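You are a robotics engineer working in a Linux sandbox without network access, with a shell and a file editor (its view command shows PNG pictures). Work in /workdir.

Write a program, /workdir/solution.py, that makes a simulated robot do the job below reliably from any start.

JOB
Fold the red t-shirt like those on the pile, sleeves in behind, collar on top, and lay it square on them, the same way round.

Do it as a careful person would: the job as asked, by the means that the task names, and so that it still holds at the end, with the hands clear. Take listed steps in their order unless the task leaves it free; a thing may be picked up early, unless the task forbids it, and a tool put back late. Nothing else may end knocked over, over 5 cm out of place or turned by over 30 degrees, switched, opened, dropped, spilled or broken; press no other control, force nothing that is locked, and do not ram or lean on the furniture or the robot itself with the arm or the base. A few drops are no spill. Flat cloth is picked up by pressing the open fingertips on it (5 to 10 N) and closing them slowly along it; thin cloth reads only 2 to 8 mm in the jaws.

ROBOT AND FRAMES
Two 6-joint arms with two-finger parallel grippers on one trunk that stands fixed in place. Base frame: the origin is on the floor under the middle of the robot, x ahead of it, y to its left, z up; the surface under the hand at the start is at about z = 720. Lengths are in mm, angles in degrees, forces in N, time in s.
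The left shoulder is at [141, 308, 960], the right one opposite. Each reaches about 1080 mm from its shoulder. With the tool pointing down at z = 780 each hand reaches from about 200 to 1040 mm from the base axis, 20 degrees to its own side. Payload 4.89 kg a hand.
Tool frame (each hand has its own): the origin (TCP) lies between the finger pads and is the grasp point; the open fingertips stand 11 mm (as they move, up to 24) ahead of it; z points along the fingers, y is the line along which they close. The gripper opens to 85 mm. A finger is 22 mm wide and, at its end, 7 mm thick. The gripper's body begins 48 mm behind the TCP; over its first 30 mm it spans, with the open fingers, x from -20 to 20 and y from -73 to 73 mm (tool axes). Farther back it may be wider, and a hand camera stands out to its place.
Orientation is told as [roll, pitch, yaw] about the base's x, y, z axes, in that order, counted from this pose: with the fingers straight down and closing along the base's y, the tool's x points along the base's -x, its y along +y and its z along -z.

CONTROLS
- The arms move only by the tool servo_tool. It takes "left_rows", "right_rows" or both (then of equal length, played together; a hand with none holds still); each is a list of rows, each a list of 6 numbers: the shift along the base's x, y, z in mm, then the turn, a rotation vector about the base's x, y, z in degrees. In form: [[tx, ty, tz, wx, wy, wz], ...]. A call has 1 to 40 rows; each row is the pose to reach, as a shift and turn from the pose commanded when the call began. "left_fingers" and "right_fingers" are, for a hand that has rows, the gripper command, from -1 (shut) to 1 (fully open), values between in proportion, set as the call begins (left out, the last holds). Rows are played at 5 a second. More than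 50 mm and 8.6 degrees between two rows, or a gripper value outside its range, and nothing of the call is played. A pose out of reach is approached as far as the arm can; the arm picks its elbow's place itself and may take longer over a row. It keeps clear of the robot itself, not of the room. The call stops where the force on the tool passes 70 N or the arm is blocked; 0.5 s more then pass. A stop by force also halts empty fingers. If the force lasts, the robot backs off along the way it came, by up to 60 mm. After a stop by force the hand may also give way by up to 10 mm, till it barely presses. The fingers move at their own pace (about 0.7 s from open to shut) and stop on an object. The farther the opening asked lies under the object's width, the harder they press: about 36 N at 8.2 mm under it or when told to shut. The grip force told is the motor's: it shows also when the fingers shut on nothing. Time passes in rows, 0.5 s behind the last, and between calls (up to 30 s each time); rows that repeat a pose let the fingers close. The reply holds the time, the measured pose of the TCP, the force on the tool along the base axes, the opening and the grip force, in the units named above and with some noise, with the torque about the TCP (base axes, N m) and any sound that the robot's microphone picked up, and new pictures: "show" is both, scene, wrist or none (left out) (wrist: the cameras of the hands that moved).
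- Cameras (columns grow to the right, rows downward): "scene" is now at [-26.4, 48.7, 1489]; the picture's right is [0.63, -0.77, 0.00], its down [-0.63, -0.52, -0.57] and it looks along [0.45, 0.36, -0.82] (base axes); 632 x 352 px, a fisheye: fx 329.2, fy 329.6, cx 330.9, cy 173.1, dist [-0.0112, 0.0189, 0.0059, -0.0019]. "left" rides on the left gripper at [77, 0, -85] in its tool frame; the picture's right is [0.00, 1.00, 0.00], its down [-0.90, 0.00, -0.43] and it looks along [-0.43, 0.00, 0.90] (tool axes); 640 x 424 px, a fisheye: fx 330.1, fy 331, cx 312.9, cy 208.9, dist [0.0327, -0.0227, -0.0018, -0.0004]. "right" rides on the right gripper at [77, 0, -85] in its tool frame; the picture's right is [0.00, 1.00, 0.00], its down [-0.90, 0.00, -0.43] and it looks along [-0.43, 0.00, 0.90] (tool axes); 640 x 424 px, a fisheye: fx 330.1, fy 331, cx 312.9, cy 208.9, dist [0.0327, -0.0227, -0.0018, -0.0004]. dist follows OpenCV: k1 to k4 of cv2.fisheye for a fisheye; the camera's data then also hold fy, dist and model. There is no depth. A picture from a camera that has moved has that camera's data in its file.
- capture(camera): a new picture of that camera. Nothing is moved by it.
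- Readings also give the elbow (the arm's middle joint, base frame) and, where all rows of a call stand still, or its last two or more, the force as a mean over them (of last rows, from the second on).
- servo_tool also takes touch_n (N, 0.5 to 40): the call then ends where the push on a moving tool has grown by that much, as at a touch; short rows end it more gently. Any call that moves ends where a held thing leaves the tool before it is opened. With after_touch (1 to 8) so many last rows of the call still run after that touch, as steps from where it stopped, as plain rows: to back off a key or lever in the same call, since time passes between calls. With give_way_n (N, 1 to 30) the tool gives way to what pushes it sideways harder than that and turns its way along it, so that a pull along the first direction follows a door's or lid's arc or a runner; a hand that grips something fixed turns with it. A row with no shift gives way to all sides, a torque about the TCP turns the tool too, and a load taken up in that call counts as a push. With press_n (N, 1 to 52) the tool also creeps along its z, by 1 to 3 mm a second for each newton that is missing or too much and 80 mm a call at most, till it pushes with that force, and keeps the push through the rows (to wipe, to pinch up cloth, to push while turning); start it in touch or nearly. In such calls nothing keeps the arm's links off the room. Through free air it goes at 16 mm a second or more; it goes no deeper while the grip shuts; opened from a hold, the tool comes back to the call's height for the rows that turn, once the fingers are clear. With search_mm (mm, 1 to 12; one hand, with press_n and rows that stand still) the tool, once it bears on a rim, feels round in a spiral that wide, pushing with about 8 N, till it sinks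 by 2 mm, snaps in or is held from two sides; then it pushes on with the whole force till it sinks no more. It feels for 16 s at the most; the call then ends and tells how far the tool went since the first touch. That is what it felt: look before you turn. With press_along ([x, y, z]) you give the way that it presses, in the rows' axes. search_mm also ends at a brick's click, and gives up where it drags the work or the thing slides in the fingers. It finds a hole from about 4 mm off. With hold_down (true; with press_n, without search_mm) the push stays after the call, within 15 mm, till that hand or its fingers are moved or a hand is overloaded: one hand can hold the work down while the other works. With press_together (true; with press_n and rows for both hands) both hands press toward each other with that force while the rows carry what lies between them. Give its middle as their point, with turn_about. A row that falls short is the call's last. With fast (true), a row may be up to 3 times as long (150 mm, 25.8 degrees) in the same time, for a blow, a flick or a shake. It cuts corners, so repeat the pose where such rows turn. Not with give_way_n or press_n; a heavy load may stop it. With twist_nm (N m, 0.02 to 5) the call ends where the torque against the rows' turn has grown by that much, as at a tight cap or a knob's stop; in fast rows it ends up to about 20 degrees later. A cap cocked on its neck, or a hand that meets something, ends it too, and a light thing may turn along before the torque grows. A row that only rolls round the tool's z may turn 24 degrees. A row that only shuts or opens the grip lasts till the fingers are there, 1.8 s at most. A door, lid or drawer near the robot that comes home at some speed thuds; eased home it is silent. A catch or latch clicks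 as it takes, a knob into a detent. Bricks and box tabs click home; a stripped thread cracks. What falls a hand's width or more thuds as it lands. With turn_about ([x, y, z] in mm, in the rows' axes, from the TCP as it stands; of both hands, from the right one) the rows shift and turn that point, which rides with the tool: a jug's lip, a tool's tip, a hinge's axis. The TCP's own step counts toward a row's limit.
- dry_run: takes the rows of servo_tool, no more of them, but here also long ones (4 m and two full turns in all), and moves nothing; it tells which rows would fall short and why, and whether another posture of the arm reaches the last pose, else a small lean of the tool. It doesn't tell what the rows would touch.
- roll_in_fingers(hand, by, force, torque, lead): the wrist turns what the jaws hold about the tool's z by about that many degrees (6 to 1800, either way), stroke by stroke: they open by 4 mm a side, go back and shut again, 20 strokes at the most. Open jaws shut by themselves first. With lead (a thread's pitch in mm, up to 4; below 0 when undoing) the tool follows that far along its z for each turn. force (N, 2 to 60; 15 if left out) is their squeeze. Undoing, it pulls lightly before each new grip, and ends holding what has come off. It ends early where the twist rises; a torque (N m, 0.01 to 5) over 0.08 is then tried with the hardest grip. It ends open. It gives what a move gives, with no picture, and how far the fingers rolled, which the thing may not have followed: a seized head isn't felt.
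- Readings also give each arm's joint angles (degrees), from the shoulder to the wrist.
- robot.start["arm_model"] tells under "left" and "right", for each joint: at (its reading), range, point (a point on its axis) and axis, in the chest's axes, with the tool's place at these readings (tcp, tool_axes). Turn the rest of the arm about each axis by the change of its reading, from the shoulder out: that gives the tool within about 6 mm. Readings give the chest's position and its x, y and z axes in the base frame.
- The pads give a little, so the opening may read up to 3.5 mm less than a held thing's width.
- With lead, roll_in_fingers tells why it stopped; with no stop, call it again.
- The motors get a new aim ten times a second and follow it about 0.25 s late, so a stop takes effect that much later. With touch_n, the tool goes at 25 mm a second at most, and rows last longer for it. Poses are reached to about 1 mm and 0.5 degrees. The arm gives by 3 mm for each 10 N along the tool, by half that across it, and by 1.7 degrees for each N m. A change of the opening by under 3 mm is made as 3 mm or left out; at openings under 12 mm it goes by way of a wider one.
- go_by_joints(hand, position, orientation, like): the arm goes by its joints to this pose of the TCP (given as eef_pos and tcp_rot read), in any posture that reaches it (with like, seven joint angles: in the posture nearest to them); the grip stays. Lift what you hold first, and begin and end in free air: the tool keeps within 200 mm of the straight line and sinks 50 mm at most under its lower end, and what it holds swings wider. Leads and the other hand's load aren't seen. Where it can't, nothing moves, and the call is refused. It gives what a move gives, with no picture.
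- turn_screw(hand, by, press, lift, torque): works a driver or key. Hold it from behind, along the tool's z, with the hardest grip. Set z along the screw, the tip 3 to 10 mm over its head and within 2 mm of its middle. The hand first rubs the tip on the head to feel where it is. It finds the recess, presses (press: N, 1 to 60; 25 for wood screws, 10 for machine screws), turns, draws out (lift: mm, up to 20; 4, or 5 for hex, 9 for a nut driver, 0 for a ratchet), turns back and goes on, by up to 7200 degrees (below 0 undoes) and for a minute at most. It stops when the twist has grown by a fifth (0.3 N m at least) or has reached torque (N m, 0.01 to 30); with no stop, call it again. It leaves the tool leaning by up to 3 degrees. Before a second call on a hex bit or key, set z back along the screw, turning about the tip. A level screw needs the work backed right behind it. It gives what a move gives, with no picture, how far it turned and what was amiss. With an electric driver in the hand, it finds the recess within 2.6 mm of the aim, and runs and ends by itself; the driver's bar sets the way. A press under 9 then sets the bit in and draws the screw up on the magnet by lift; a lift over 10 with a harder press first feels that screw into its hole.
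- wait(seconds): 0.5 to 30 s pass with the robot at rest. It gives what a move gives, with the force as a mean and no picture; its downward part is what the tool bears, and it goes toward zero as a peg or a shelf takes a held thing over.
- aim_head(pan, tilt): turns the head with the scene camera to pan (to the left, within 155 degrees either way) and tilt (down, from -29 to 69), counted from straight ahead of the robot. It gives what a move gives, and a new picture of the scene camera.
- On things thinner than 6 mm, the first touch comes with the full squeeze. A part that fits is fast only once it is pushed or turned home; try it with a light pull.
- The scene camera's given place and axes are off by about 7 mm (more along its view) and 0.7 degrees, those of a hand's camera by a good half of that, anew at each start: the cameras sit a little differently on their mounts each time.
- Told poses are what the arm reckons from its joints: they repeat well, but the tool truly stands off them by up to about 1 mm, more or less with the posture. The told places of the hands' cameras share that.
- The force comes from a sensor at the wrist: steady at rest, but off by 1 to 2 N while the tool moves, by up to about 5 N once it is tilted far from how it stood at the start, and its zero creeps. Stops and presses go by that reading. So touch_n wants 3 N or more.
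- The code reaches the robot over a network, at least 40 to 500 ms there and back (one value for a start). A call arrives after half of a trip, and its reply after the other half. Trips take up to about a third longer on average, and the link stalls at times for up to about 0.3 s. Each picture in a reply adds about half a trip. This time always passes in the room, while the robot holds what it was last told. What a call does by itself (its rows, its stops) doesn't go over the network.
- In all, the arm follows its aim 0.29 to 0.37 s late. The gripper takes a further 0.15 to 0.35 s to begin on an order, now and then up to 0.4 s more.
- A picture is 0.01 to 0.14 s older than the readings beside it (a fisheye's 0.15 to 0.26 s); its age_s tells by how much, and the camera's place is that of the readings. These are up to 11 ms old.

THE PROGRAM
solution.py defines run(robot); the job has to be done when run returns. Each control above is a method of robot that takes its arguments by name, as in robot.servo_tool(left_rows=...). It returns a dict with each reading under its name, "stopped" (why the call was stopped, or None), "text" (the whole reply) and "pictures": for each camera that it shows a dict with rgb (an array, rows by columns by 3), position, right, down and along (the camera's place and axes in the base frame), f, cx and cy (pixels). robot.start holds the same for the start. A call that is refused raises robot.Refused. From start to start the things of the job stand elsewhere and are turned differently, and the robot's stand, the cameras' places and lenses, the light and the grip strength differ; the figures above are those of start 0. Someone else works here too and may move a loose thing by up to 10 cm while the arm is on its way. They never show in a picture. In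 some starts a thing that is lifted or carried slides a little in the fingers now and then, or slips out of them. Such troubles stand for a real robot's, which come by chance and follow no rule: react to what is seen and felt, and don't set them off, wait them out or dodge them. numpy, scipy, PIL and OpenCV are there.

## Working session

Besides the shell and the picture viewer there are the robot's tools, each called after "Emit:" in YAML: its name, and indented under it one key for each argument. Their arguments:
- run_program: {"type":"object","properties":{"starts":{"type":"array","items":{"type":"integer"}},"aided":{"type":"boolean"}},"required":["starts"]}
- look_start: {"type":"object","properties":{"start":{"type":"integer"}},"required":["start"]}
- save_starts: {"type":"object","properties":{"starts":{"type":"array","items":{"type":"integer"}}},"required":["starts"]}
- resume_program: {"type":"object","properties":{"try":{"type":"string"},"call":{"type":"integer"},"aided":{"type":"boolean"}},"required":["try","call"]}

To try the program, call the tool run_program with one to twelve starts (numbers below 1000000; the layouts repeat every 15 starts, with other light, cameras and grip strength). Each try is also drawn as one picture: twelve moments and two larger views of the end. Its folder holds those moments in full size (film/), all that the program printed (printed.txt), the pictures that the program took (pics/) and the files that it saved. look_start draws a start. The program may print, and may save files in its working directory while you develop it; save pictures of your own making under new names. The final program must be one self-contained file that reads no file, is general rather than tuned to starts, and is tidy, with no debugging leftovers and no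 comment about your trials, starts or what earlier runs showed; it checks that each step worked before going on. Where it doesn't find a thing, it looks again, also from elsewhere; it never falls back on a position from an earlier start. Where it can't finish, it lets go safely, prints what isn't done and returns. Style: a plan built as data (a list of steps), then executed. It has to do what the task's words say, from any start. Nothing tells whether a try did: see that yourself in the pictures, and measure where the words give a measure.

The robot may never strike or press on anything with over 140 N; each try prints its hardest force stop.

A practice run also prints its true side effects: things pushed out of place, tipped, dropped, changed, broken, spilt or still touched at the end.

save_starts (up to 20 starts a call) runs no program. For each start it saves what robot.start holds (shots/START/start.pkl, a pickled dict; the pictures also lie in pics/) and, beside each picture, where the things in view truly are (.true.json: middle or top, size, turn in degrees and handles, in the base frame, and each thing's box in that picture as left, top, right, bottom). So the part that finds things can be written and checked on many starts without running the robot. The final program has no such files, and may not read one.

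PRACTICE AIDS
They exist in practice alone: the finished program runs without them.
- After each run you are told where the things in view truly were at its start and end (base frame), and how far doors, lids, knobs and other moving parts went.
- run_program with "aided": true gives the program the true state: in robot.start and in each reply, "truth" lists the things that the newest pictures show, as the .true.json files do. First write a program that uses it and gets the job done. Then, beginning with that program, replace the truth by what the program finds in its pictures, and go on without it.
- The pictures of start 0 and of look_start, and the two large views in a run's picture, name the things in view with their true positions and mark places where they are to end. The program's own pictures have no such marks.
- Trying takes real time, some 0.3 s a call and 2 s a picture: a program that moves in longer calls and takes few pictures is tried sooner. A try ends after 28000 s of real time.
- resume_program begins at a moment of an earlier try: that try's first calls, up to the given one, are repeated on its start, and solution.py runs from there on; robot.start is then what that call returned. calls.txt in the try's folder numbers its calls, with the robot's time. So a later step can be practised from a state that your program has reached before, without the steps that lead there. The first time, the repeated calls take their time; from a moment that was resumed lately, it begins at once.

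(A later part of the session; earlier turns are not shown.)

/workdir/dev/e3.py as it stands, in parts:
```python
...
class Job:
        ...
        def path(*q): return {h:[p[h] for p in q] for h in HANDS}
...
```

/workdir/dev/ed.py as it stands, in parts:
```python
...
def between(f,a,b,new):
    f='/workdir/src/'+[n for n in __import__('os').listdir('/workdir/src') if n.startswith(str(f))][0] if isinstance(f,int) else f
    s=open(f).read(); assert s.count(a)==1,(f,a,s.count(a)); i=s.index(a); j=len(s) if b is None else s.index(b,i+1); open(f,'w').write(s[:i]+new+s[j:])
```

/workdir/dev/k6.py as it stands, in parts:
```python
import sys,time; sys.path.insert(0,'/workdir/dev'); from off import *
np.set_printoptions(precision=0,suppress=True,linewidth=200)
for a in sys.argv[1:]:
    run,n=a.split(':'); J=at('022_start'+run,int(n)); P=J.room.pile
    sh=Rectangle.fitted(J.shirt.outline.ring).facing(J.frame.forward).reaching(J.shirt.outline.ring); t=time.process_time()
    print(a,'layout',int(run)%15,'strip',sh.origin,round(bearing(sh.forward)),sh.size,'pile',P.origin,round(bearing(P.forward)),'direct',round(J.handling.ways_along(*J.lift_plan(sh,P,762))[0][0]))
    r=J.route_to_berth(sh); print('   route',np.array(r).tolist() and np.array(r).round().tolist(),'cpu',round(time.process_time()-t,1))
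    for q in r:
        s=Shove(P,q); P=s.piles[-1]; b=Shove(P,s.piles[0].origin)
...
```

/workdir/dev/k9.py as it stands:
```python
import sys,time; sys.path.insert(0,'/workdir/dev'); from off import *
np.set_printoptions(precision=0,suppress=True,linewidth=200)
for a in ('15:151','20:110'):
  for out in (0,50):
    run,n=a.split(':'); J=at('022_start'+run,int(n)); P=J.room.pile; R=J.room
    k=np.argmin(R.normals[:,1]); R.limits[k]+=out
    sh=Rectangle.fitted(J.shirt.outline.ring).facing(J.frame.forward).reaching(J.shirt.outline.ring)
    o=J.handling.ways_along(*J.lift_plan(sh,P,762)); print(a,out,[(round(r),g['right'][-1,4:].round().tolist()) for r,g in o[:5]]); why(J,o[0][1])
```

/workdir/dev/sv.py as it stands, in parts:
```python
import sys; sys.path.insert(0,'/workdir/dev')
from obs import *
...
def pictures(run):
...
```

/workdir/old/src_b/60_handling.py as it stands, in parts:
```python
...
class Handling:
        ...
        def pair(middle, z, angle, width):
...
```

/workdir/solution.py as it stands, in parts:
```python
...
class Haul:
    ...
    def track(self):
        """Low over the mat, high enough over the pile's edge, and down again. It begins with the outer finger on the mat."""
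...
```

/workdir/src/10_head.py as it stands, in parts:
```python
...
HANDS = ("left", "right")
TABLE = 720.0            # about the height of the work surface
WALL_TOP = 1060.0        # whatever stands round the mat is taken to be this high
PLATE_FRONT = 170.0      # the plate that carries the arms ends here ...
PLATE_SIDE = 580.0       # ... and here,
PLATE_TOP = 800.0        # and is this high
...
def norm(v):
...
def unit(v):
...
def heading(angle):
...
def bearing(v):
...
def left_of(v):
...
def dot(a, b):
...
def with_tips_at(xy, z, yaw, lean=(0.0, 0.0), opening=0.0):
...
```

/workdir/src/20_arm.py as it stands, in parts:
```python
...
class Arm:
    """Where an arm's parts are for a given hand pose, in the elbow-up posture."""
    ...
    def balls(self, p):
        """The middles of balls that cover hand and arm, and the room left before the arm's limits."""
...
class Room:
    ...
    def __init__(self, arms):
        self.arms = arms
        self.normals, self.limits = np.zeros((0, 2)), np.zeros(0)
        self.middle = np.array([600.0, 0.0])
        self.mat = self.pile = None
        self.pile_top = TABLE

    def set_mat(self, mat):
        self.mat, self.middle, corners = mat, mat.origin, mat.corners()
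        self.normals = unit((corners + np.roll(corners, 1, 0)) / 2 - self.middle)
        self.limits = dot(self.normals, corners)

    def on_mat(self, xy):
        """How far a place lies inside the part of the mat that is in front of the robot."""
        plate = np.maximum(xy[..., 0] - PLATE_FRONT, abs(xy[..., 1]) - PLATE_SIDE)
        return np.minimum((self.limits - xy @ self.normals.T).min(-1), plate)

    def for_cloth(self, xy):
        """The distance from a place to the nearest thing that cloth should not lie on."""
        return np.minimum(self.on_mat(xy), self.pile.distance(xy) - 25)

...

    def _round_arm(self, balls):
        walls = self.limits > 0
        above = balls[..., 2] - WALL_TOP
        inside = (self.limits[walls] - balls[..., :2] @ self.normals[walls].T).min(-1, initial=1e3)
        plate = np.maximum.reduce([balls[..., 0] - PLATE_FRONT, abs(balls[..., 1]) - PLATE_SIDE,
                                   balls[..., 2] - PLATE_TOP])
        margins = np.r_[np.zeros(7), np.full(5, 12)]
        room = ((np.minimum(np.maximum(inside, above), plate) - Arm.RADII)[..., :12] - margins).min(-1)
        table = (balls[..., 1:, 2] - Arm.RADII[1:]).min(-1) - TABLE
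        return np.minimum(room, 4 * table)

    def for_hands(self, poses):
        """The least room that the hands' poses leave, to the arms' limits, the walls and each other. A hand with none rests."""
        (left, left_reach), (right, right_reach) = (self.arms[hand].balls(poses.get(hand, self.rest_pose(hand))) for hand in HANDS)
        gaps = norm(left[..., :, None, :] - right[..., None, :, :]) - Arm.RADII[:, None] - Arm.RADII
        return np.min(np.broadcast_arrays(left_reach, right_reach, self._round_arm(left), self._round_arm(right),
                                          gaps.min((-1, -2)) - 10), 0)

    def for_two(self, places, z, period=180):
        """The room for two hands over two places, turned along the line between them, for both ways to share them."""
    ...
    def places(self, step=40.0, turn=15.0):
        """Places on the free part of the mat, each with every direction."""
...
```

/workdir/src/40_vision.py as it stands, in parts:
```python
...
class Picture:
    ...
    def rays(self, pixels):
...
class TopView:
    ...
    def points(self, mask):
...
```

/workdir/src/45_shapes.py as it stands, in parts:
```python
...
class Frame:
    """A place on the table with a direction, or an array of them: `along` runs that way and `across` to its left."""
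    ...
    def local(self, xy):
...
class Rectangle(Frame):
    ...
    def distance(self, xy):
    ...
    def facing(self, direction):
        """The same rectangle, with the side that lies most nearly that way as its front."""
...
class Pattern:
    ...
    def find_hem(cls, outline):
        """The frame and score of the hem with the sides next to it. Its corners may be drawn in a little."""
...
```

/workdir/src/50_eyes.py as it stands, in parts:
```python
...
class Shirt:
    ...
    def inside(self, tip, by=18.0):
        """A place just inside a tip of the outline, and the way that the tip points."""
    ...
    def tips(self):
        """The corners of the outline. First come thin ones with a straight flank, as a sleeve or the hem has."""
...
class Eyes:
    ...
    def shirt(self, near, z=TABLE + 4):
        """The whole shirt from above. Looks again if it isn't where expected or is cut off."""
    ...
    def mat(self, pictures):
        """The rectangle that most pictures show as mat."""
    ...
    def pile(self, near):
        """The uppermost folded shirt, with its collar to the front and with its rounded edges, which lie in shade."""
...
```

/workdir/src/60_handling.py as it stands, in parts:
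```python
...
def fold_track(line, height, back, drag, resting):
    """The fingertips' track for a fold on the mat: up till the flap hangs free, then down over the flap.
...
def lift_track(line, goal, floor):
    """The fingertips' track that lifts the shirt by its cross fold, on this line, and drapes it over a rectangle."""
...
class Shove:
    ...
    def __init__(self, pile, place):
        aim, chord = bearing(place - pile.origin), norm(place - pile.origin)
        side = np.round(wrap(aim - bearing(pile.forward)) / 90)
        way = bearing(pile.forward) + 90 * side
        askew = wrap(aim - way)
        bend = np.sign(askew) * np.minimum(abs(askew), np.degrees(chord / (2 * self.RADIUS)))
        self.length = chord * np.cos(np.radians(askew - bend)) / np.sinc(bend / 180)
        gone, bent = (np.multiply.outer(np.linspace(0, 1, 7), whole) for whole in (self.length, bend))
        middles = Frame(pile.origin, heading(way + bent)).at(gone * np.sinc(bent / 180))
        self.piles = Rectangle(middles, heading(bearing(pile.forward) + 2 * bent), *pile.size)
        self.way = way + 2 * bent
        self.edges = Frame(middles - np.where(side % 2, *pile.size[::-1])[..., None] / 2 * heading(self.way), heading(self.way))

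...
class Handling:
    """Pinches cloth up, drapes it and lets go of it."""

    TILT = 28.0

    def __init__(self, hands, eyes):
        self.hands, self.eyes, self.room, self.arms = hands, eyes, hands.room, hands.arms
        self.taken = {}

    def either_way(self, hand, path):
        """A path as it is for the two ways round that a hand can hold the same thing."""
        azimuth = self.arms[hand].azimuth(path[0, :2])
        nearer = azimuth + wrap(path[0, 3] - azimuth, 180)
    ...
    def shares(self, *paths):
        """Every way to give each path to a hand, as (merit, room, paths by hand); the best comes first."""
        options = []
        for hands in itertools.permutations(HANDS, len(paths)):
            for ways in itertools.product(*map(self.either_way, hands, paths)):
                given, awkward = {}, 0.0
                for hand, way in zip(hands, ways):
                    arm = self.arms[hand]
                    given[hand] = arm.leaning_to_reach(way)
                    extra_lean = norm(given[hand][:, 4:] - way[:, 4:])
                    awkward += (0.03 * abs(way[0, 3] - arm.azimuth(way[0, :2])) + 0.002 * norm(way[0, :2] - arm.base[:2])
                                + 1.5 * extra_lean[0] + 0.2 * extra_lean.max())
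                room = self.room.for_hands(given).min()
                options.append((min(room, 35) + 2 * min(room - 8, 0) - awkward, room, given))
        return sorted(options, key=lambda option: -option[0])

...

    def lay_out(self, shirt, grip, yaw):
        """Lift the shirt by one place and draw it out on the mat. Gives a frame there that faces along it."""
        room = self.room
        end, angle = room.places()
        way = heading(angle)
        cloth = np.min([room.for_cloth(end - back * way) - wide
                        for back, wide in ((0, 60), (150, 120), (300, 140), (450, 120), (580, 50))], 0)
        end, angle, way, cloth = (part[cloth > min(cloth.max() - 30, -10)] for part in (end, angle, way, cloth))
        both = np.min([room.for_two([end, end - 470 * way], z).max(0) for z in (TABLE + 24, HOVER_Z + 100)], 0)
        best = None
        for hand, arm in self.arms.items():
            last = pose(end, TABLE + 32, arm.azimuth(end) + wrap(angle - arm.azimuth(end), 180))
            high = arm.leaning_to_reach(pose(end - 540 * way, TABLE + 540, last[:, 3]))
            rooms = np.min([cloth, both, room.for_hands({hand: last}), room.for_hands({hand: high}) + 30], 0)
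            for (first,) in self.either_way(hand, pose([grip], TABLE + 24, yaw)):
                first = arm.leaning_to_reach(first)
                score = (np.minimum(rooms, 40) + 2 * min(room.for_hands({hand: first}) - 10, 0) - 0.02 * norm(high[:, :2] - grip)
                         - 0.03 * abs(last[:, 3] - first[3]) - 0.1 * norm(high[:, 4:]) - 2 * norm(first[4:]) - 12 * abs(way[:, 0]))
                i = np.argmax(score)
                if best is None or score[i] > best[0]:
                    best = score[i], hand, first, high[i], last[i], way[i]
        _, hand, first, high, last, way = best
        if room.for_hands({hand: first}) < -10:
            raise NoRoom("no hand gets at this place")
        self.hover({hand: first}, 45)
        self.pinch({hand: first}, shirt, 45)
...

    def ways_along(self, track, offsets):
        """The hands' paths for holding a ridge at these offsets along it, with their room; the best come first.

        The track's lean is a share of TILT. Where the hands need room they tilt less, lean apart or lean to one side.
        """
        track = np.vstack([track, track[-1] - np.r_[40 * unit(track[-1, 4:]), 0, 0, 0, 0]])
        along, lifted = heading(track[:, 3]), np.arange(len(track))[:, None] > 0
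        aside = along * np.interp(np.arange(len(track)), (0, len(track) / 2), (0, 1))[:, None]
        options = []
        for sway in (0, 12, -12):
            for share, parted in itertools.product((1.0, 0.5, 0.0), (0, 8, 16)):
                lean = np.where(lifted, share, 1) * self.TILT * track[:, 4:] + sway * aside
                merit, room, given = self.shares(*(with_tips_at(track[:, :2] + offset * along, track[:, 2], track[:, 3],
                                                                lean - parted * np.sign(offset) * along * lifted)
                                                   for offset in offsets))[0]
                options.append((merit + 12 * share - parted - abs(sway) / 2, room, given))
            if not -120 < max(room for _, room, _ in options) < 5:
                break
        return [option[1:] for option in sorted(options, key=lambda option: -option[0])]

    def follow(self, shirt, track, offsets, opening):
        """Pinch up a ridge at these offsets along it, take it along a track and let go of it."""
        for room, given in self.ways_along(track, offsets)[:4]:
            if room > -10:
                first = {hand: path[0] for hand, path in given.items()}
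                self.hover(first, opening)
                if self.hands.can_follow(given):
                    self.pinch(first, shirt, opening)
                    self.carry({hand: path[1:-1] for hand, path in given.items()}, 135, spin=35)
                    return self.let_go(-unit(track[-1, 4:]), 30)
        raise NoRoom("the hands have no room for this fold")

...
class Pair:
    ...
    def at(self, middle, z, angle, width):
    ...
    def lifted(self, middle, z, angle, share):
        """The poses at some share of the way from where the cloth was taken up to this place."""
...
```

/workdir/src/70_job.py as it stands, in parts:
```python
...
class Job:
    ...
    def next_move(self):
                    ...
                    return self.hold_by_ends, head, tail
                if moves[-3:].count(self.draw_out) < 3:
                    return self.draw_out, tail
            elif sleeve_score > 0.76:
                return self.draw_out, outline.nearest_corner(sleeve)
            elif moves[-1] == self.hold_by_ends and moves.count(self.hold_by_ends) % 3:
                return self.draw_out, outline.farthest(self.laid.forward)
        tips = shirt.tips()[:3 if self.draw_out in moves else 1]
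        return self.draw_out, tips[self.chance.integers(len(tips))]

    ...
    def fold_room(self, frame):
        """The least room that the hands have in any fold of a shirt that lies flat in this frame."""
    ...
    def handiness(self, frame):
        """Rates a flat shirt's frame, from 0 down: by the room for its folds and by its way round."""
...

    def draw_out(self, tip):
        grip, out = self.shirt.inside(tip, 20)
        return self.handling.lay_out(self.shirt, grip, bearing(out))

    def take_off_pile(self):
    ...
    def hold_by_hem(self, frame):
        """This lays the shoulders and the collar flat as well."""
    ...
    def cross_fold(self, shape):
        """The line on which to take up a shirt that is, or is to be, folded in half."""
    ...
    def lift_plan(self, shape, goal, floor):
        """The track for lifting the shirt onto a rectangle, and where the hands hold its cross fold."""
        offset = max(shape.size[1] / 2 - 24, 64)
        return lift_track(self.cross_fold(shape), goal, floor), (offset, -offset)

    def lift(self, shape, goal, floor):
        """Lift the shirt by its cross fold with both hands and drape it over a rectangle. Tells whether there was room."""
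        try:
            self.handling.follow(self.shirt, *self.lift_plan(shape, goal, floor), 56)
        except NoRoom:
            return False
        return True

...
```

View /workdir/view/a.png

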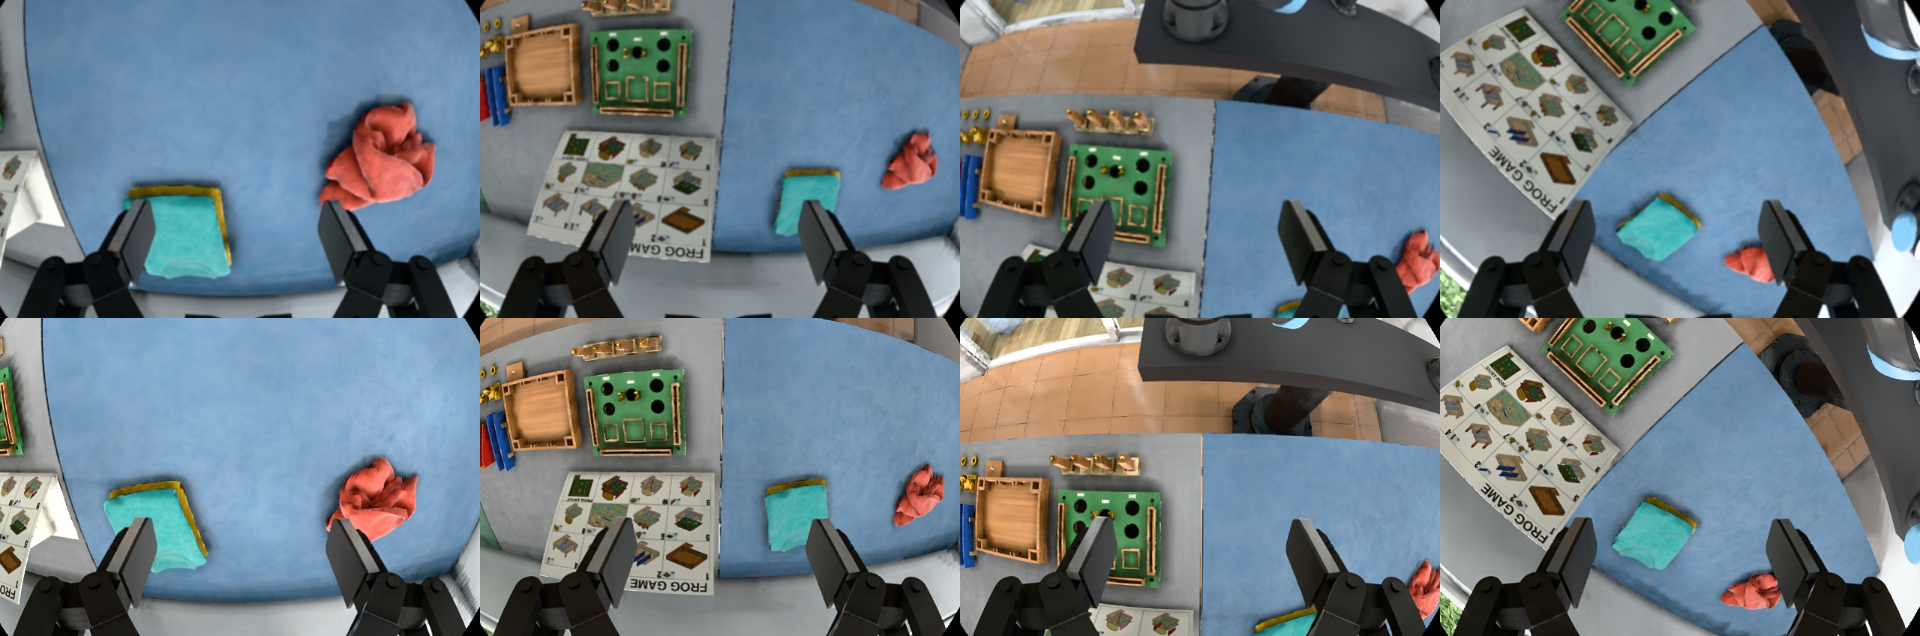

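```bash
cd /workdir && python3 - <<'EOF'
import sys; sys.path.insert(0,'/workdir/dev')
from sv import *
np.set_printoptions(precision=0,suppress=True)
ps=[p for n,tag,c,p,res in pictures(f'/workdir/runs/022_start15') if n<14 and c=='right']
def tri(obs):
    A=np.zeros((3,3)); b=np.zeros(3)
    for k,uv in obs:
        r=ps[k].rays(np.array(uv,float)*4/3); M=np.eye(3)-np.outer(r,r); A+=M; b+=M@ps[k].origin
    return np.linalg.solve(A,b)
print('top-left',tri([(1,(710-480,262)),(3,(1556-1440,217))]),tri([(1,(710-480,262)),(2,(1196-960,273))]))
print('foot-left',tri([(1,(714-480,138)),(3,(1631-1440,143))]))
print('foot-right',tri([(1,(567-480,130)),(3,(1511-1440,8))]))
EOF
```

```text
top-left [ 797. -376.  975.] [ 480. -389. 1246.]
foot-left [ 551. -387.  993.]
foot-right [ 1308. -1942.  -968.]
```

```bash
cd /workdir && cat > /tmp/e3.py <<'EOF'
import sys; sys.path.insert(0,'/workdir/dev'); from ed import *
sub(10,'''WALL_TOP = 1060.0        # whatever stands round the mat is taken to be this high
''','''WALL_TOP = 1060.0        # the walls behind the mat and to its left are this high
CLUTTER_TOP = 830.0      # to its right lie things up to this height, and behind them stands a card that leans back
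''')
between(20,"        self.normals, self.limits = np.zeros((0, 2))","    def for_cloth",'''        self.middle = np.array([600.0, 0.0])
        self.mat = self.pile = None
        self.pile_top = TABLE

    def set_mat(self, mat):
        """Keep the mat, facing across its short way and away from the robot."""
        across = mat.forward if mat.size[0] < mat.size[1] else left_of(mat.forward)
        self.mat, self.middle = mat.facing(across * dot(across, mat.origin)), mat.origin

    def on_mat(self, xy):
        """How far a place lies inside the part of the mat that is in front of the robot."""
        return np.minimum(-self.mat.distance(xy), np.maximum(xy[..., 0] - PLATE_FRONT, abs(xy[..., 1]) - PLATE_SIDE))

''')
between(20,"    def _round_arm(self, balls):","    def for_hands",'''    def free(self, points):
        """The distance from points to the robot's plate and to what stands round the mat."""
        x, y, z = np.moveaxis(points, -1, 0)
        plate = np.maximum.reduce([x - PLATE_FRONT, abs(y) - PLATE_SIDE, z - PLATE_TOP])
        if self.mat is None:
            return plate
        (back, end), (along, across) = self.mat.size / 2, np.moveaxis(self.mat.local(points[..., :2]), -1, 0)
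        clutter = np.minimum(z - CLUTTER_TOP, 0.45 * (z - TABLE) - 0.89 * (along - 20))
        round_mat = np.minimum.reduce([back - along, end - across, np.maximum(end + across, clutter)])
        return np.minimum(plate, np.maximum(round_mat, z - WALL_TOP))

    def _round_arm(self, balls):
        margins = np.r_[np.zeros(7), np.full(5, 12)]
        room = (self.free(balls[..., :12, :]) - Arm.RADII[:12] - margins).min(-1)
        table = (balls[..., 1:, 2] - Arm.RADII[1:]).min(-1) - TABLE
        return np.minimum(room, 4 * table)

''')
# lean along the closing line
sub(60,'''                given, awkward = {}, 0.0
''','''                given, awkward, room = {}, 0.0, np.inf
''')
sub(60,'''                room = self.room.for_hands(given).min()
''','''                    askew = abs(given[hand][0, 4:] @ heading(way[0, 3] + 90))
                    room = min(room, 8 * (self.ASKEW - askew))
                room = min(room, self.room.for_hands(given).min())
''')
sub(60,'''    TILT = 28.0
''','''    TILT = 28.0     # how far the fingers lean as they lay an edge down
    ASKEW = 10.0    # leaning farther toward one finger, the other one misses the cloth
''')
# draw out
sub(60,'''    def lay_out(self, shirt, grip, yaw):
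        """Lift the shirt by one place and draw it out on the mat. Gives a frame there that faces along it."""''',
'''    def lay_out(self, shirt, grip, yaw, side):
        """Lift the shirt by one place and draw that toward one side of the mat. Gives a frame there that faces along it."""''')
sub(60,"for back, wide in ((0, 60), (150, 120), (300, 140), (450, 120), (580, 50))], 0)","for back, wide in ((-80, 30), (0, 60), (150, 120), (300, 140), (430, 110), (560, 30))], 0)")
sub(60,"room.for_two([end, end - 470 * way], z)","room.for_two([end + 75 * way, end - 410 * way], z)")
sub(60,"- 2 * norm(first[4:]) - 12 * abs(way[:, 0]))","- 2 * norm(first[4:]) + 35 * side * way[:, 1])")
sub(70,'''    def draw_out(self, tip):
        grip, out = self.shirt.inside(tip, 20)
        return self.handling.lay_out(self.shirt, grip, bearing(out))
''','''    def draw_out(self, tip, side=None):
        """Draw the shirt out long by a tip: to the left (1), to the right (-1), or to the side on which the tip lies."""
        grip, out = self.shirt.inside(tip, 20)
        return self.handling.lay_out(self.shirt, grip, bearing(out), side or np.sign(tip[1] - self.shirt.middle[1]))
''')
sub(70,"bearing(pile.forward))\n        self.room.pile = self.eyes.pile(pile.origin)","bearing(pile.forward), 1)\n        self.room.pile = self.eyes.pile(pile.origin)")
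sub(70,"return self.draw_out, tips[self.chance.integers(len(tips))]","return self.draw_out, tips[self.chance.integers(len(tips))], 1")
# stretch in side folds
sub(60,'''    def ways_along(self, track, offsets):
        """The hands' paths for holding a ridge at these offsets along it, with their room; the best come first.
''','''    def ways_along(self, track, span, stretch=0.0):
        """The hands' paths for holding a ridge `span` apart and stretching it a little, with their room; the best come first.
''')
sub(60,'''                merit, room, given = self.shares(*(with_tips_at(track[:, :2] + offset * along, track[:, 2], track[:, 3],
                                                                lean - parted * np.sign(offset) * along * lifted)
                                                   for offset in offsets))[0]
''','''                merit, room, given = self.shares(*(with_tips_at(track[:, :2] + side * apart * along, track[:, 2], track[:, 3],
                                                                lean - side * parted * along * lifted) for side in (1, -1)))[0]
''')
sub(60,'''        options = []
        for sway in''','''        apart, options = (span + stretch * lifted) / 2, []
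        for sway in''')
sub(60,'''    def follow(self, shirt, track, offsets, opening):
        """Pinch up a ridge at these offsets along it, take it along a track and let go of it."""
        for room, given in self.ways_along(track, offsets)[:4]:''','''    def follow(self, shirt, opening, track, *hold):
        """Pinch up a ridge with both hands, take it along a track and let go of it."""
        for room, given in self.ways_along(track, *hold)[:4]:''')
sub(70,'''        offset = max(shape.size[1] / 2 - 24, 64)
        return lift_track(self.cross_fold(shape), goal, floor), (offset, -offset)''','''        return lift_track(self.cross_fold(shape), goal, floor), max(shape.size[1] - 48, 128)''')
sub(70,"and where the hands hold its cross fold.","and how far apart the hands hold its cross fold.")
sub(70,"self.handling.follow(self.shirt, *self.lift_plan(shape, goal, floor), 56)","self.handling.follow(self.shirt, 56, *self.lift_plan(shape, goal, floor))")
EOF
python3 /tmp/e3.py; sed -i 's/k=np.argmin(R.normals\[:,1\]); R.limits\[k\]+=out//; s/for out in (0,50)/for out in (0,)/' dev/k9.py; python3 dev/k9.py; python3 dev/k6.py 17:107 17:121 23:109; grep -n "OBS\|trouble\|flat_frame\|>> \|dry" runs/022_start26/log.txt | cut -c1-170 | sed -n '1,200p' | tail -60
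```

```text
15:151 0 [(12, [28.0, 3.0]), (12, [14.0, 1.0]), (12, [27.0, 11.0]), (12, [0.0, 0.0]), (12, [13.0, 9.0])]
    left reach [158 204 204 204 198 121  38  30  24  24  24  26  17  21  24  25  63  99 133 164 158 155] 
      wall [122 190 267 285 277 206 136  86  42  42  42  42  58  78  99 120 151 183 214 246 233 241] 
      lean [ 0  0  0  0  0  0  0 16 36 36 36 36 27 22 17 12 16 19 22 25 28 28]
    right reach [173 105  29  27  29  12  24  25  17  17  17  19  29  18  45  90 135 179 199 198 197 196] 
      wall [188 236 254 249 195 158  98  66  16  16  16  16  36  44  25  35  56  76  74  72  68  65] 
      lean [ 0  0  0 16 16 12 16 20 24 24 24 24 19 10  9 12 16 19 22 25 28 28]
      gaps [40 40 40 57 57 52 56 74 95 95 95 95 80 67 55 40 40 40 40 40 40 40] (np.int64(16), np.int64(6), np.int64(6))
20:110 0 [(8, [27.0, 7.0]), (12, [0.0, 0.0]), (6, [14.0, 3.0]), (-4, [25.0, 14.0]), (-2, [-2.0, 8.0])]
    left reach [204 204 204 131  70  17  20  15  25  25  25  14  17  17  15  28  22  33  59  83 104 123] 
      wall [188 252 289 228 192 157 137 117 105 105 105 100 121 141 161 187 207 209 199 190 180 171] 
      lean [ 0  0  0  0  0  0 12 24 44 44 44 40 34 29 23 22 18 19 22 25 28 28]
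    right reach [133  83  23  16  14  15  27  12  27  27  27  30  21  29  57 103 149 192 189 186 182 180] 
      wall [188 226 249 226 193 144  83  79  52  52  52  43  50  42  46  39  31  23  15   8  23  24] 
      lean [ 0  0  0 12 12 12 16 16 24 24 24 24 15 10  9 12 16 19 22 25 28 28]
      gaps [35 35 35 58 56 52 63 76 96 96 96 95 90 80 67 60 46 35 35 35 35 35] (np.int64(0), np.int64(6), np.int64(6))
17:107 layout 2 strip [ 599. -126.] 1 [432. 187.] pile [ 382. -682.] -55 direct -184
   route [[563.0, -418.0]] cpu 0.9
     [ 563. -418.] -14 len 327 clear 48 forth [-362, -362, -289, -289, -29, -29, 66, 47] back [-184, -184, 107, 64]
     lift [(13, array([14., -3.])), (12, array([0., 0.])), (12, array([ 12., -11.]))]
17:121 layout 2 strip [ 719. -230.] 11 [229. 199.] pile [ 381. -683.] -55 direct -183
   route [[534.0, -498.0], [563.0, -423.0]] cpu 1.7
     [ 534. -498.] -24 len 243 clear 59 forth [-363, -363, -290, -290, -29, -29, 66, 46] back [-184, -184, 108, 64]
     [ 563. -423.] -19 len 80 clear 7 forth [-330, -330, -213, -213, 84, 64, 103, 103] back [11, 11, 108, 64]
     lift [(12, array([13., -5.])), (12, array([0., 0.])), (13, array([ 11., -12.]))]
23:109 layout 8 strip [ 586. -136.] -16 [434. 193.] pile [ 216. -755.] -55 direct -205
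   route [[484.0, -458.0]] cpu 0.9
     [ 484. -458.] -29 len 403 clear 35 forth [-438, -438, -345, -345, -40, -54, 55, -9] back [-183, -183, 72, 64]
     lift [(8, array([0., 0.])), (-10, array([-4., -7.])), (-35, array([ -8., -14.]))]
1:>> survey
19:OBS survey 26 [ 572.4 -477.2] area 34984.0 print 0.0 {'centre': [566.0, -467.0, 746.0], 'top_z': 793.0, 'own_corners': [[573.0, -485.0, 721.0], [595.0, -422.0, 721.0],
23:>> draw_out [ 551.6 -601.4]
33:OBS draw_out 36 [ 512.9 -191.9] area 73168.0 print 1524.0 {'centre': [498.0, -195.0, 732.0], 'top_z': 777.0, 'own_corners': [[458.0, -257.0, 747.0], [423.0, -402.0, 72
37:>> draw_out [ 426.  -402.7]
47:OBS draw_out 46 [ 478.9 -522.9] area 52876.0 print 5116.0 {'centre': [486.0, -488.0, 738.0], 'top_z': 772.0, 'own_corners': [[426.0, -555.0, 734.0], [486.0, -751.0, 72
51:>> hold_by_ends [ 488.1 -754.1] [ 449.5 -290. ]
66:OBS hold_by_ends 63 [ 432.1 -363.1] area 78660.0 print 3412.0 {'centre': [417.0, -324.0, 726.0], 'top_z': 743.0, 'own_corners': [[577.0, -382.0, 722.0], [414.0, -607.0
70:>> draw_out [ 585.7 -343.3]
80:OBS draw_out 73 [ 530.9 -510.9] area 58540.0 print 5292.0 {'centre': [531.0, -489.0, 733.0], 'top_z': 760.0, 'own_corners': [[457.0, -287.0, 722.0], [578.0, -445.0, 74
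84:>> hold_by_ends [ 514.7 -757.4] [ 495.7 -264. ]
99:OBS hold_by_ends 90 [ 434.1 -377.1] area 90920.0 print 5792.0 {'centre': [433.0, -344.0, 726.0], 'top_z': 751.0, 'own_corners': [[312.0, -127.0, 725.0], [528.0, -298.0
103:>> hold_by_sleeves F([ 177.8 -267.6] -22.3) False
113:!! trouble in hold_by_sleeves a move with the shirt was stopped, or the shirt slipped
123:OBS hold_by_sleeves 104 [ 441.1 -398.1] area 78472.0 print 1640.0 {'centre': [456.0, -384.0, 732.0], 'top_z': 767.0, 'own_corners': [[369.0, -201.0, 722.0], [305.0, -
127:>> hold_by_sleeves F([ 167.5 -255. ] -25.5) False
153:OBS hold_by_sleeves 121 [ 570.7 -497.1] area 141948.0 print 6060.0 {'centre': [598.0, -470.0, 724.0], 'top_z': 739.0, 'own_corners': [[428.0, -252.0, 725.0], [347.0, 
157:  = flat_frame F([ 386.6 -409.3] -16.8)
158:>> hold_by_hem F([ 386.6 -409.3] -15.0)
182:OBS hold_by_hem 135 [ 603.9 -311.9] area 134108.0 print 6028.0 {'centre': [611.0, -303.0, 726.0], 'top_z': 750.0, 'own_corners': [[389.0, -132.0, 728.0], [390.0, -442
186:  = flat_frame F([ 391.5 -293.4] -2.3)
187:>> hold_by_hem F([ 391.5 -293.4] -1.8)
211:OBS hold_by_hem 149 [ 600.9 -315.9] area 132400.0 print 5984.0 {'centre': [608.0, -308.0, 726.0], 'top_z': 751.0, 'own_corners': [[387.0, -142.0, 727.0], [391.0, -441
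215:  = flat_frame F([ 392.6 -302.1] -1.8)
216:>> fold_side 1 25
217:!! trouble in fold_side the hands have no room for this fold
225:OBS fold_side 154 [ 601.9 -315.9] area 132288.0 print 5956.0 {'centre': [608.0, -308.0, 726.0], 'top_z': 751.0, 'own_corners': [[387.0, -142.0, 727.0], [391.0, -441.0
229:  = flat_frame F([ 392.5 -301.6] -1.8)
230:>> hold_by_hem F([ 392.5 -301.6] -0.9)
254:OBS hold_by_hem 168 [ 596.9 -315.9] area 130364.0 print 5932.0 {'centre': [603.0, -307.0, 725.0], 'top_z': 750.0, 'own_corners': [[386.0, -144.0, 727.0], [386.0, -442
258:  = flat_frame F([ 394.7 -302.4] -2.3)
259:>> fold_side 1 25
262:   dry: every row is in reach
280:OBS fold_side 180 [ 597.9 -318.9] area 103876.0 print 5724.0 {'centre': [609.0, -302.0, 727.0], 'top_z': 752.0, 'own_corners': [[378.0, -230.0, 722.0], [389.0, -420.0
285:!! trouble in fold_side the side is not folded straight
293:OBS fold_side 185 [ 597.9 -318.9] area 103744.0 print 5792.0 {'centre': [609.0, -302.0, 727.0], 'top_z': 752.0, 'own_corners': [[378.0, -230.0, 722.0], [389.0, -420.0
296:>> draw_out [ 750.3 -464.6]
313:OBS draw_out 195 [ 469.9 -203.9] area 61508.0 print 144.0 {'centre': [463.0, -188.0, 733.0], 'top_z': 764.0, 'own_corners': [[408.0, -432.0, 729.0], [421.0, -306.0, 7
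316:>> draw_out [494.1  23.3]
333:OBS draw_out 205 [ 476.9 -454.9] area 57012.0 print 1640.0 {'centre': [471.0, -442.0, 736.0], 'top_z': 776.0, 'own_corners': [[413.0, -214.0, 729.0], [444.0, -400.0, 
337:>> hold_by_ends [ 471.3 -694.1] [ 412.8 -214.6]
350:!! trouble in hold_by_ends the fingers shut on nothing
358:OBS hold_by_ends 217 [ 476.9 -438.9] area 55848.0 print 1756.0 {'centre': [471.0, -442.0, 736.0], 'top_z': 776.0, 'own_corners': [[412.0, -212.0, 729.0], [444.0, -400
362:>> draw_out [ 545.9 -588.2]
379:OBS draw_out 227 [ 481.9 -276.9] area 58552.0 print 5796.0 {'centre': [489.0, -266.0, 733.0], 'top_z': 759.0, 'own_corners': [[489.0, -512.0, 722.0], [492.0, -414.0, 
383:>> hold_by_sleeves F([ 822.2 -288.2] 176.4) False
409:OBS hold_by_sleeves 244 [ 627.7 -493.1] area 81060.0 print 3184.0 {'centre': [638.0, -452.0, 727.0], 'top_z': 755.0, 'own_corners': [[641.0, -729.0, 722.0], [473.0, -
413:>> draw_out [ 647. -739.]
430:OBS draw_out 254 [ 475.7 -357.1] area 55456.0 print 408.0 {'centre': [467.0, -395.0, 732.0], 'top_z': 760.0, 'own_corners': [[389.0, -124.0, 736.0], [512.0, -374.0, 7
```

```bash
cd /workdir && cat > dev/k10.py <<'EOF'
import sys,time; sys.path.insert(0,'/workdir/dev'); from off import *
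np.set_printoptions(precision=0,suppress=True,linewidth=200)
def side_rooms(J,frame,show=False):
    out=[]; half=90.5
    for side,drag in ((1,25),(-1,0)):
        low,high=frame.at(15,side*(half-1)),frame.at(384,side*(half-3)); line=Frame((low+high)/2,-side*left_of(unit(high-low)))
        o=J.handling.ways_along(fold_track(line,170,162,drag,12),norm(high-low),6); out.append(round(max(r for r,_ in o)))
        if show: why(J,o[0][1])
        frame=Frame(frame.at(0,-side*(drag+5)),frame.forward)
    return out
if __name__=='__main__':
    J=at('022_start26',149); R=J.room; print(side_rooms(J,J.frame,True),J.fold_room(J.frame))
    xy,a=R.places(); fr=Frame(xy,heading(a))[abs(a)<70]
    cloth=np.min([R.for_cloth(fr.at(b,w*s)) for s in (-1,0,1) for b,w in ((-35,145),(147,200),(308,250),(440,200),(510,130))],0); k=cloth>-25
    fr=fr[k]; h=J.handiness(fr); print(k.sum())
    for i in np.argsort(-h)[:25]:
        f=fr[i]; print(f.origin,round(bearing(f.forward)),'handiness',round(h[i]),'cloth',round(cloth[k][i]),'approx',round(J.fold_room(f)),side_rooms(J,f))
EOF
python3 dev/k10.py
```

```text
    right reach [168 166 157 138 128 123 115 114 112 107 100  87] 
      wall [ 83 120 149 118 111 118 124 107  84  61  38   8] 
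      lean [ 0  2  4  6  8 10 12 12 12 12 12 12]
    left reach [198 143  81  17  12  41  68  99 129 159 180 181] 
      wall [124 127 129 181 184 159 147 148 146 134 121 101] 
      lean [ 0  2  4  6  8 10 12 12 12 12 12 12]
      gaps [ 72  36   1 -20 -17  -6   7  22  38  55  73  73] (np.int64(3), np.int64(7), np.int64(14))
    left reach [ 30  53  88 115 110  89  67  49  29  28  25  25] 
      wall [117 123 129 157 154 159 147 146 145 140 136 128] 
      lean [ 4  2  4  6  8 10 12 12 12 11 11 16]
    right reach [204 182 155 119 109 113 114 124 131 137 141 141] 
      wall [123 137 150 107 101 114 126 113 101  88  76  57] 
      lean [ 0  2  4  6  8 10 12 12 12 12 12 12]
      gaps [30  8  3 14 12 13  7  4  5 13 26 37] (np.int64(2), np.int64(7), np.int64(14))
[-20, 3] -19.921661662251296
372
[ 366. -176.] -15 handiness 0 cloth 10 approx 28 [12, 25]
[ 366. -176.] -30 handiness -1 cloth 72 approx 22 [33, -3]
[ 406. -216.] -30 handiness -3 cloth 68 approx 18 [29, 6]
[ 366. -136.] -30 handiness -4 cloth 44 approx 15 [34, 5]
[ 406. -176.] -15 handiness -4 cloth -18 approx 14 [-8, 23]
[ 366. -136.] -15 handiness -4 cloth -18 approx 14 [-8, 21]
[ 326. -176.] -15 handiness -5 cloth 12 approx 13 [9, 2]
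[ 326. -176.] 0 handiness -5 cloth -22 approx 16 [-7, 7]
[ 366. -216.] -15 handiness -5 cloth 38 approx 11 [4, 12]
[ 406. -176.] -30 handiness -6 cloth 54 approx 11 [32, 11]
[406. -96.] -30 handiness -6 cloth -3 approx 10 [4, 50]
[ 406. -176.] -45 handiness -7 cloth 109 approx 20 [30, 7]
[ 406. -136.] -45 handiness -7 cloth 97 approx 19 [9, 19]
[ 366. -136.] -45 handiness -8 cloth 69 approx 17 [33, 9]
[ 446. -216.] -30 handiness -8 cloth 39 approx 6 [31, 12]
[ 366. -216.] -30 handiness -8 cloth 93 approx 5 [16, -18]
[ 406. -256.] -30 handiness -8 cloth 39 approx 5 [7, -5]
[406. -96.] -45 handiness -9 cloth 68 approx 13 [-9, 41]
[ 446. -136.] -45 handiness -10 cloth 68 approx 11 [-14, 47]
[ 366. -176.] -45 handiness -10 cloth 69 approx 11 [48, -8]
[ 366. -216.] 0 handiness -10 cloth -21 approx 3 [-10, 21]
[ 446. -176.] -45 handiness -11 cloth 83 approx 9 [7, 31]
[ 366. -136.] -60 handiness -12 cloth 43 approx 21 [37, -6]
[406. -96.] -60 handiness -13 cloth 43 approx 18 [0, 30]
[ 406. -216.] -45 handiness -13 cloth 83 approx 3 [46, -13]
```

```bash
cd /workdir && cat > dev/k11.py <<'EOF'
import sys,time; sys.path.insert(0,'/workdir/dev'); from off import *
from k10 import side_rooms
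np.set_printoptions(precision=0,suppress=True,linewidth=200)
J=at('022_start26',int(sys.argv[1])); R=J.room; H=J.handling
def landing(pair, shirt, span, drop, flip, wanted):
    r=Handling.landing(H,pair,shirt,span,drop,flip,wanted); print('pair',{h:p.round().tolist() for h,p in pair.first.items()},'->',round(r[0]),r[1].origin,round(bearing(r[1].forward)))
    run,top=drop+70,TABLE+drop+60
    for x,y,a in ((366,-176,-30),(406,-216,-30),(406,-176,-45),(366,-216,-15),(406,-256,-30),(406,-296,0)):
        frame=Frame((x,y),heading(a)); angle=a+90.
        low, high = pair.at(frame.at(-40), TABLE + 24, angle, span), pair.at(frame.at(run), top, angle, span)
        passed = [pair.lifted(frame.at(run), top, angle, share) for share in (0.0, 0.25, 0.5, 0.75, 1.0)]
        passed += [high, pair.at(frame.at(run / 2), (TABLE + top) / 2, angle, span), pair.at(frame.at(-40), TABLE + 120, angle, span)]
        print('   ',(x,y,a),'low',round(R.for_hands(low)),[round(R.for_hands(p)) for p in passed],'lean',[round(norm(high[h][4:])) for h in HANDS],'wanted',round(J.handiness(frame)))
    return r
H.landing=landing
try: J.hold_by_hem(J.frame)
except Done: pass
EOF
python3 dev/k11.py 121; python3 dev/k11.py 149
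```

```text
pair {'left': [402.0, -162.0, 744.0, -47.0, 0.0, 0.0], 'right': [401.0, -431.0, 744.0, 43.0, 0.0, 0.0]} -> -65 [ 406. -296.] 0
    (366, -176, -30) low -45 [102, 89, 19, 16, -44, -41, 24, 9] lean [64, 0] wanted -1
    (406, -216, -30) low -26 [102, 76, 13, 14, -99, -96, 29, 22] lean [64, 4] wanted -3
    (406, -176, -45) low -8 [102, 69, 20, 6, -120, -120, 30, 35] lean [64, 0] wanted -7
    (366, -216, -15) low -46 [102, 90, 23, 18, 1, 6, 55, 8] lean [64, 8] wanted -5
    (406, -256, -30) low -41 [102, 68, 18, 3, -125, -122, 20, 12] lean [64, 8] wanted -8
    (406, -296, 0) low 28 [102, 90, 13, 27, 14, 13, 41, 64] lean [60, 24] wanted -49
pair {'left': [402.0, -162.0, 744.0, -47.0, 0.0, 0.0], 'right': [401.0, -431.0, 744.0, -137.0, 0.0, 0.0]} -> -65 [ 406. -296.] 0
    (366, -176, -30) low -45 [102, 89, 19, 16, -44, -41, 24, -1] lean [64, 0] wanted -1
    (406, -216, -30) low -26 [102, 76, 13, 14, -99, -96, 29, 22] lean [64, 4] wanted -3
    (406, -176, -45) low -70 [102, 69, 20, 6, -120, -120, 28, -70] lean [64, 0] wanted -7
    (366, -216, -15) low -46 [102, 90, 23, 18, 1, 6, 55, 8] lean [64, 8] wanted -5
    (406, -256, -30) low -41 [102, 68, 18, 3, -125, -122, 20, 12] lean [64, 8] wanted -8
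    (406, -296, 0) low 28 [102, 90, 13, 27, 14, 13, 41, 64] lean [60, 24] wanted -49
   hover {'left': [402.0, -162.0, 744.0, -47.0, 0.0, 0.0], 'right': [401.0, -431.0, 744.0, 43.0, 0.0, 0.0]}Traceback (most recent call last):
  File "/workdir/dev/k11.py", line 16, in <module>
    try: J.hold_by_hem(J.frame)
         ~~~~~~~~~~~~~^^^^^^^^^
  File "<string>", line 1399, in hold_by_hem
AttributeError: 'NoneType' object has no attribute 'at'
```

```bash
cd /workdir && cat > dev/k11.py <<'EOF'
import sys,time; sys.path.insert(0,'/workdir/dev'); from off import *
from k10 import side_rooms
np.set_printoptions(precision=0,suppress=True,linewidth=200)
J=at(sys.argv[1],int(sys.argv[2])); R=J.room; H=J.handling
def landing(pair, shirt, span, drop, flip, wanted):
    r=Handling.landing(H,pair,shirt,span,drop,flip,wanted); print('pair',{h:p.round().tolist() for h,p in pair.first.items()},'->',round(r[0]),r[1].origin,round(bearing(r[1].forward)))
    run,top=drop+70,TABLE+drop+60
    xy,a=R.places(20.,7.5)
    for A in np.arange(-45,91,15):
        frame=Frame(xy,heading(a))[a==A]; angle=A+90.+0*frame.origin[:,0]
        cloth = np.min([R.for_cloth(frame.at(back, wide * side)) for side in (-1, 0, 1) for back, wide in ((-35, span / 2), (drop / 3, 200), (drop * 0.7, 250), (drop, 200), (run, 130))], 0)
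        k=cloth>-30; frame=frame[k]; angle=angle[k]; cloth=cloth[k]
        if not k.any(): continue
        low, high = pair.at(frame.at(-40), TABLE + 24, angle, span), pair.at(frame.at(run), top, angle, span)
        lo,hi,fr=R.for_hands(low),R.for_hands(high),J.fold_room(frame); i=np.argmax(np.min([lo,hi+5,fr,cloth+15],0))
        print('   ',frame.origin[i],A,'cloth',round(cloth[i]),'low',round(lo[i]),'high',round(hi[i]),'lean',[round(norm(high[h][i,4:])) for h in HANDS],'fold',round(fr[i]),side_rooms(J,frame[i]))
    raise Done
H.landing=landing
try: J.hold_by_hem(J.pattern.find_hem(J.shirt.outline)[0])
except Done: pass
EOF
python3 dev/k11.py 022_start26 121;python3 dev/k11.py 022_start23 109 2>&1 | tail -12
```

```text
pair {'left': [438.0, -272.0, 744.0, -60.0, 0.0, 0.0], 'right': [364.0, -550.0, 744.0, 30.0, 0.0, 0.0]} -> -77 [ 406. -296.] 0
    [386. -96.] -45 cloth 65 low 4 high -51 lean [64, 0] fold 19 [2, 22]
    [ 366. -116.] -30 cloth 30 low -1 high -4 lean [64, 0] fold 17 [39, 13]
    [ 406. -176.] -15 cloth -18 low 13 high -3 lean [64, 16] fold 14 [-8, 23]
    [ 426. -276.] 0 cloth -21 low 49 high 17 lean [64, 28] fold -5 [-13, 6]
    [ 366. -296.] 15 cloth -19 low 18 high 13 lean [28, 20] fold -10 [-15, 2]
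    [ 326. -276.] 30 cloth -25 low 4 high 22 lean [0, 20] fold -13 [-10, 5]
    [ 366. -316.] 45 cloth -9 low -13 high 28 lean [0, 24] fold -29 [-20, -17]
    [ 426. -456.] 60 cloth 32 low -40 high 15 lean [0, 16] fold -42 [-39, -29]
    [ 446. -556.] 75 cloth 75 low -38 high 24 lean [0, 4] fold -46 [12, 9]
    [ 446. -516.] 90 cloth -13 low -19 high 47 lean [0, 0] fold -20 [7, 12]
pair {'left': [416.0, -2.0, 744.0, -58.0, 0.0, 0.0], 'right': [370.0, -163.0, 744.0, 32.0, 0.0, 0.0]} -> -8 [ 380. -113.] -15
    [340. -53.] -45 cloth 43 low 4 high 9 lean [64, 0] fold 6 [72, 6]
    [400. -33.] -30 cloth 18 low 15 high 18 lean [64, 0] fold 28 [23, 59]
    [ 380. -113.] -15 cloth 17 low 22 high 17 lean [52, 12] fold 20 [19, 39]
    [ 380. -173.] 0 cloth 0 low 18 high 19 lean [40, 20] fold 25 [12, 32]
    [ 340. -193.] 15 cloth -12 low 4 high 17 lean [16, 20] fold 8 [0, 19]
    [ 320. -213.] 30 cloth -3 low 3 high 13 lean [0, 20] fold -1 [-5, 20]
    [ 340. -253.] 45 cloth 19 low 4 high 23 lean [0, 24] fold -2 [-7, -11]
    [ 380. -313.] 60 cloth 19 low -14 high 30 lean [0, 24] fold -20 [-6, -19]
    [ 420. -313.] 75 cloth -25 low 1 high 31 lean [0, 24] fold -33 [-14, -29]
    [ 460. -493.] 90 cloth 40 low -8 high 31 lean [0, 0] fold -24 [6, 53]
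```

```bash
cd /workdir && sed -n '103,122p;259,279p' runs/022_start26/log.txt | cut -c1-330; grep -h "STOP\|fall short" runs/0[12]*/log.txt | cut -c1-330 | grep -v "as much" | head -40
```

```text
>> hold_by_sleeves F([ 177.8 -267.6] -22.3) False
#91 [1234] t=187.9 n=7 left=-0.06 right=-0.06  |l 547 -175 810.9 r 0 0 -29 F 0 1 0 w40.0 |r 419 -613 810.5 r -0 0 -14 F 0 -0 0 w40.5
  = has_moved False
  = has_moved False
#94 [1242] t=189.4 n=1   |l 547 -175 764.9 r 0 0 -29 F 0 0 -0 w40.0 |r 419 -613 764.6 r 0 0 -14 F 1 -0 -0 w40.5
#95 [1259] t=191.4 n=6 touch_n=6 touch |l 548 -176 744.9 r -0 0 -29 F 0 1 2 w40.0
#96 [1289] t=193.3 n=6 touch_n=6 touch |r 419 -613 747.0 r 0 0 -14 F 0 -0 3 w40.7
#97 [1379] t=199.0 n=1 left=-1.0 right=-1.0  |l 547 -176 746.5 r -0 0 -29 F -1 -1 4 w4.3 |r 419 -613 748.7 r 0 0 -14 F 1 1 7 w4.1
#98 [1416] t=201.7 n=10  STOP stopped in row 10 (left hand): the arm was blocked (arm near the other arm); the commanded pose is now the measured one |l 384 -173 1124.6 r -0 -0 -28 F -2 1 1 w4.1 |r 269 -602 1122.2 r -0 -0 -14 F -1 1 -1 w3.6
      stops so far: 1
!! trouble in hold_by_sleeves a move with the shirt was stopped, or the shirt slipped
#99 [1457] t=205.2 n=14   |l 550 -176 783.6 r -0 0 -29 F -0 -0 0 w4.3 |r 420 -614 786.9 r -0 -0 -14 F 1 1 0 w3.6
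      stops so far: 1
#100 [1494] t=208.3 n=9 left=0.18  |l 550 -176 898.3 r -0 0 -29 F 0 0 -0 w50.0
      stops so far: 1
#101 [1522] t=211.6 n=9 right=0.18  |r 419 -614 899.6 r -0 -0 -14 F 0 -0 -1 w50.0
      stops so far: 1
  = put_down None
#102 [1528] t=214.5 n=7 left=1.0 right=1.0  |l 395 -138 1219.2 r -16 -8 -40 F 1 0 0 w85.3 |r 408 -412 1219.7 r 5 11 -40 F 1 0 -0 w85.3
      stops so far: 1
>> fold_side 1 25
#169 [2567] t=361.0 n=8 right=-0.06 left=-0.06  |l 414 -213 810.6 r 0 0 -2 F 0 0 0 w40.0 |r 769 -230 809.5 r -0 -0 -2 F -0 -0 -0 w40.5
      stops so far: 1
   dry: every row is in reach
  = can_follow True
  = has_moved False
  = has_moved False
#172 [2575] t=362.6 n=1   |l 414 -213 765.4 r 0 0 -2 F 0 0 0 w40.0 |r 768 -230 764.7 r -0 -0 -2 F -0 1 -0 w40.5
      stops so far: 1
#173 [2587] t=364.5 n=6 touch_n=6 touch |r 769 -230 745.5 r -0 -0 -2 F -1 1 1 w40.7
      stops so far: 1
#174 [2602] t=366.4 n=6 touch_n=6 touch |l 415 -213 745.3 r 0 0 -2 F 1 1 2 w40.0
      stops so far: 1
#175 [2664] t=372.1 n=1 right=-1.0 left=-1.0  |l 415 -213 746.7 r 0 0 -2 F 0 1 5 w4.1 |r 769 -230 746.7 r -0 -0 -2 F -1 0 4 w4.8
      stops so far: 1
#176 [2726] t=376.6 n=19   |l 419 -189 755.3 r 0 12 -2 F 0 1 1 w4.1 |r 773 -205 755.7 r 0 12 -2 F -0 -0 -0 w4.3
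      stops so far: 1
#177 [2758] t=379.8 n=9 right=-0.29 left=-0.29  |l 422 -149 844.8 r 0 12 -2 F 1 0 -0 w30.0 |r 776 -166 845.0 r 0 12 -2 F 0 -0 -1 w30.4
      stops so far: 1
#178 [2761] t=382.1 n=8 left=1.0 right=1.0  |l 490 -69 1219.7 r -17 -9 -26 F 1 0 0 w85.3 |r 505 -383 1220.0 r 11 6 -27 F -1 1 -0 w84.8
      stops so far: 1
#12 [35] t=17.0 n=22 touch_n=3.5 STOP stopped in row 20 (right hand): the force on the tool passed its limit at 70 N (the readings are from after the stop); the commanded pose is now the measured one |r 170 -755 781.2 r 0 0 -77 F -0 1 5 w0.0
#28 [79] t=38.8 n=10  STOP stopped in row 9 (left hand): the force on the tool passed its limit at 70 N (the readings are from after the stop); the commanded pose is now the measured one |l 531 284 1060.1 r 0 1 -7 F 0 -0 1 w85.6 |r 547 -466 1058.7 r -1 1 -16 F -1 2 1 w84.8
#28 [76] t=38.4 n=9  STOP stopped in row 9 (left hand): the force on the tool passed its limit at 90 N (the readings are from after the stop); the commanded pose is now the measured one |l 544 297 1053.0 r 4 -0 -2 F -1 -2 5 w84.1 |r 558 -372 1031.8 r -1 0 -6 F -0 1 -0 w84.8
#37 [340] t=72.1 n=8 left=-0.06 right=-0.06 STOP stopped in row 8 (left hand): the arm was blocked; the commanded pose is now the measured one |l 643 196 827.1 r -1 -0 -94 F -0 -0 0 w39.6 |r 480 -191 824.0 r 0 0 62 F 0 -0 0 w40.0
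#63 [756] t=117.9 n=4 touch_n=3.5 STOP stopped in row 2 (left hand): the arm was blocked (arm near the other arm); the commanded pose is now the measured one |l 195 -140 1130.0 r -0 0 -166 F 0 -0 -0 w4.0 |r 318 -546 1129.2 r -0 0 21 F -0 1 -0 w3.2
#98 [1416] t=201.7 n=10  STOP stopped in row 10 (left hand): the arm was blocked (arm near the other arm); the commanded pose is now the measured one |l 384 -173 1124.6 r -0 -0 -28 F -2 1 1 w4.1 |r 269 -602 1122.2 r -0 -0 -14 F -1 1 -1 w3.6
```

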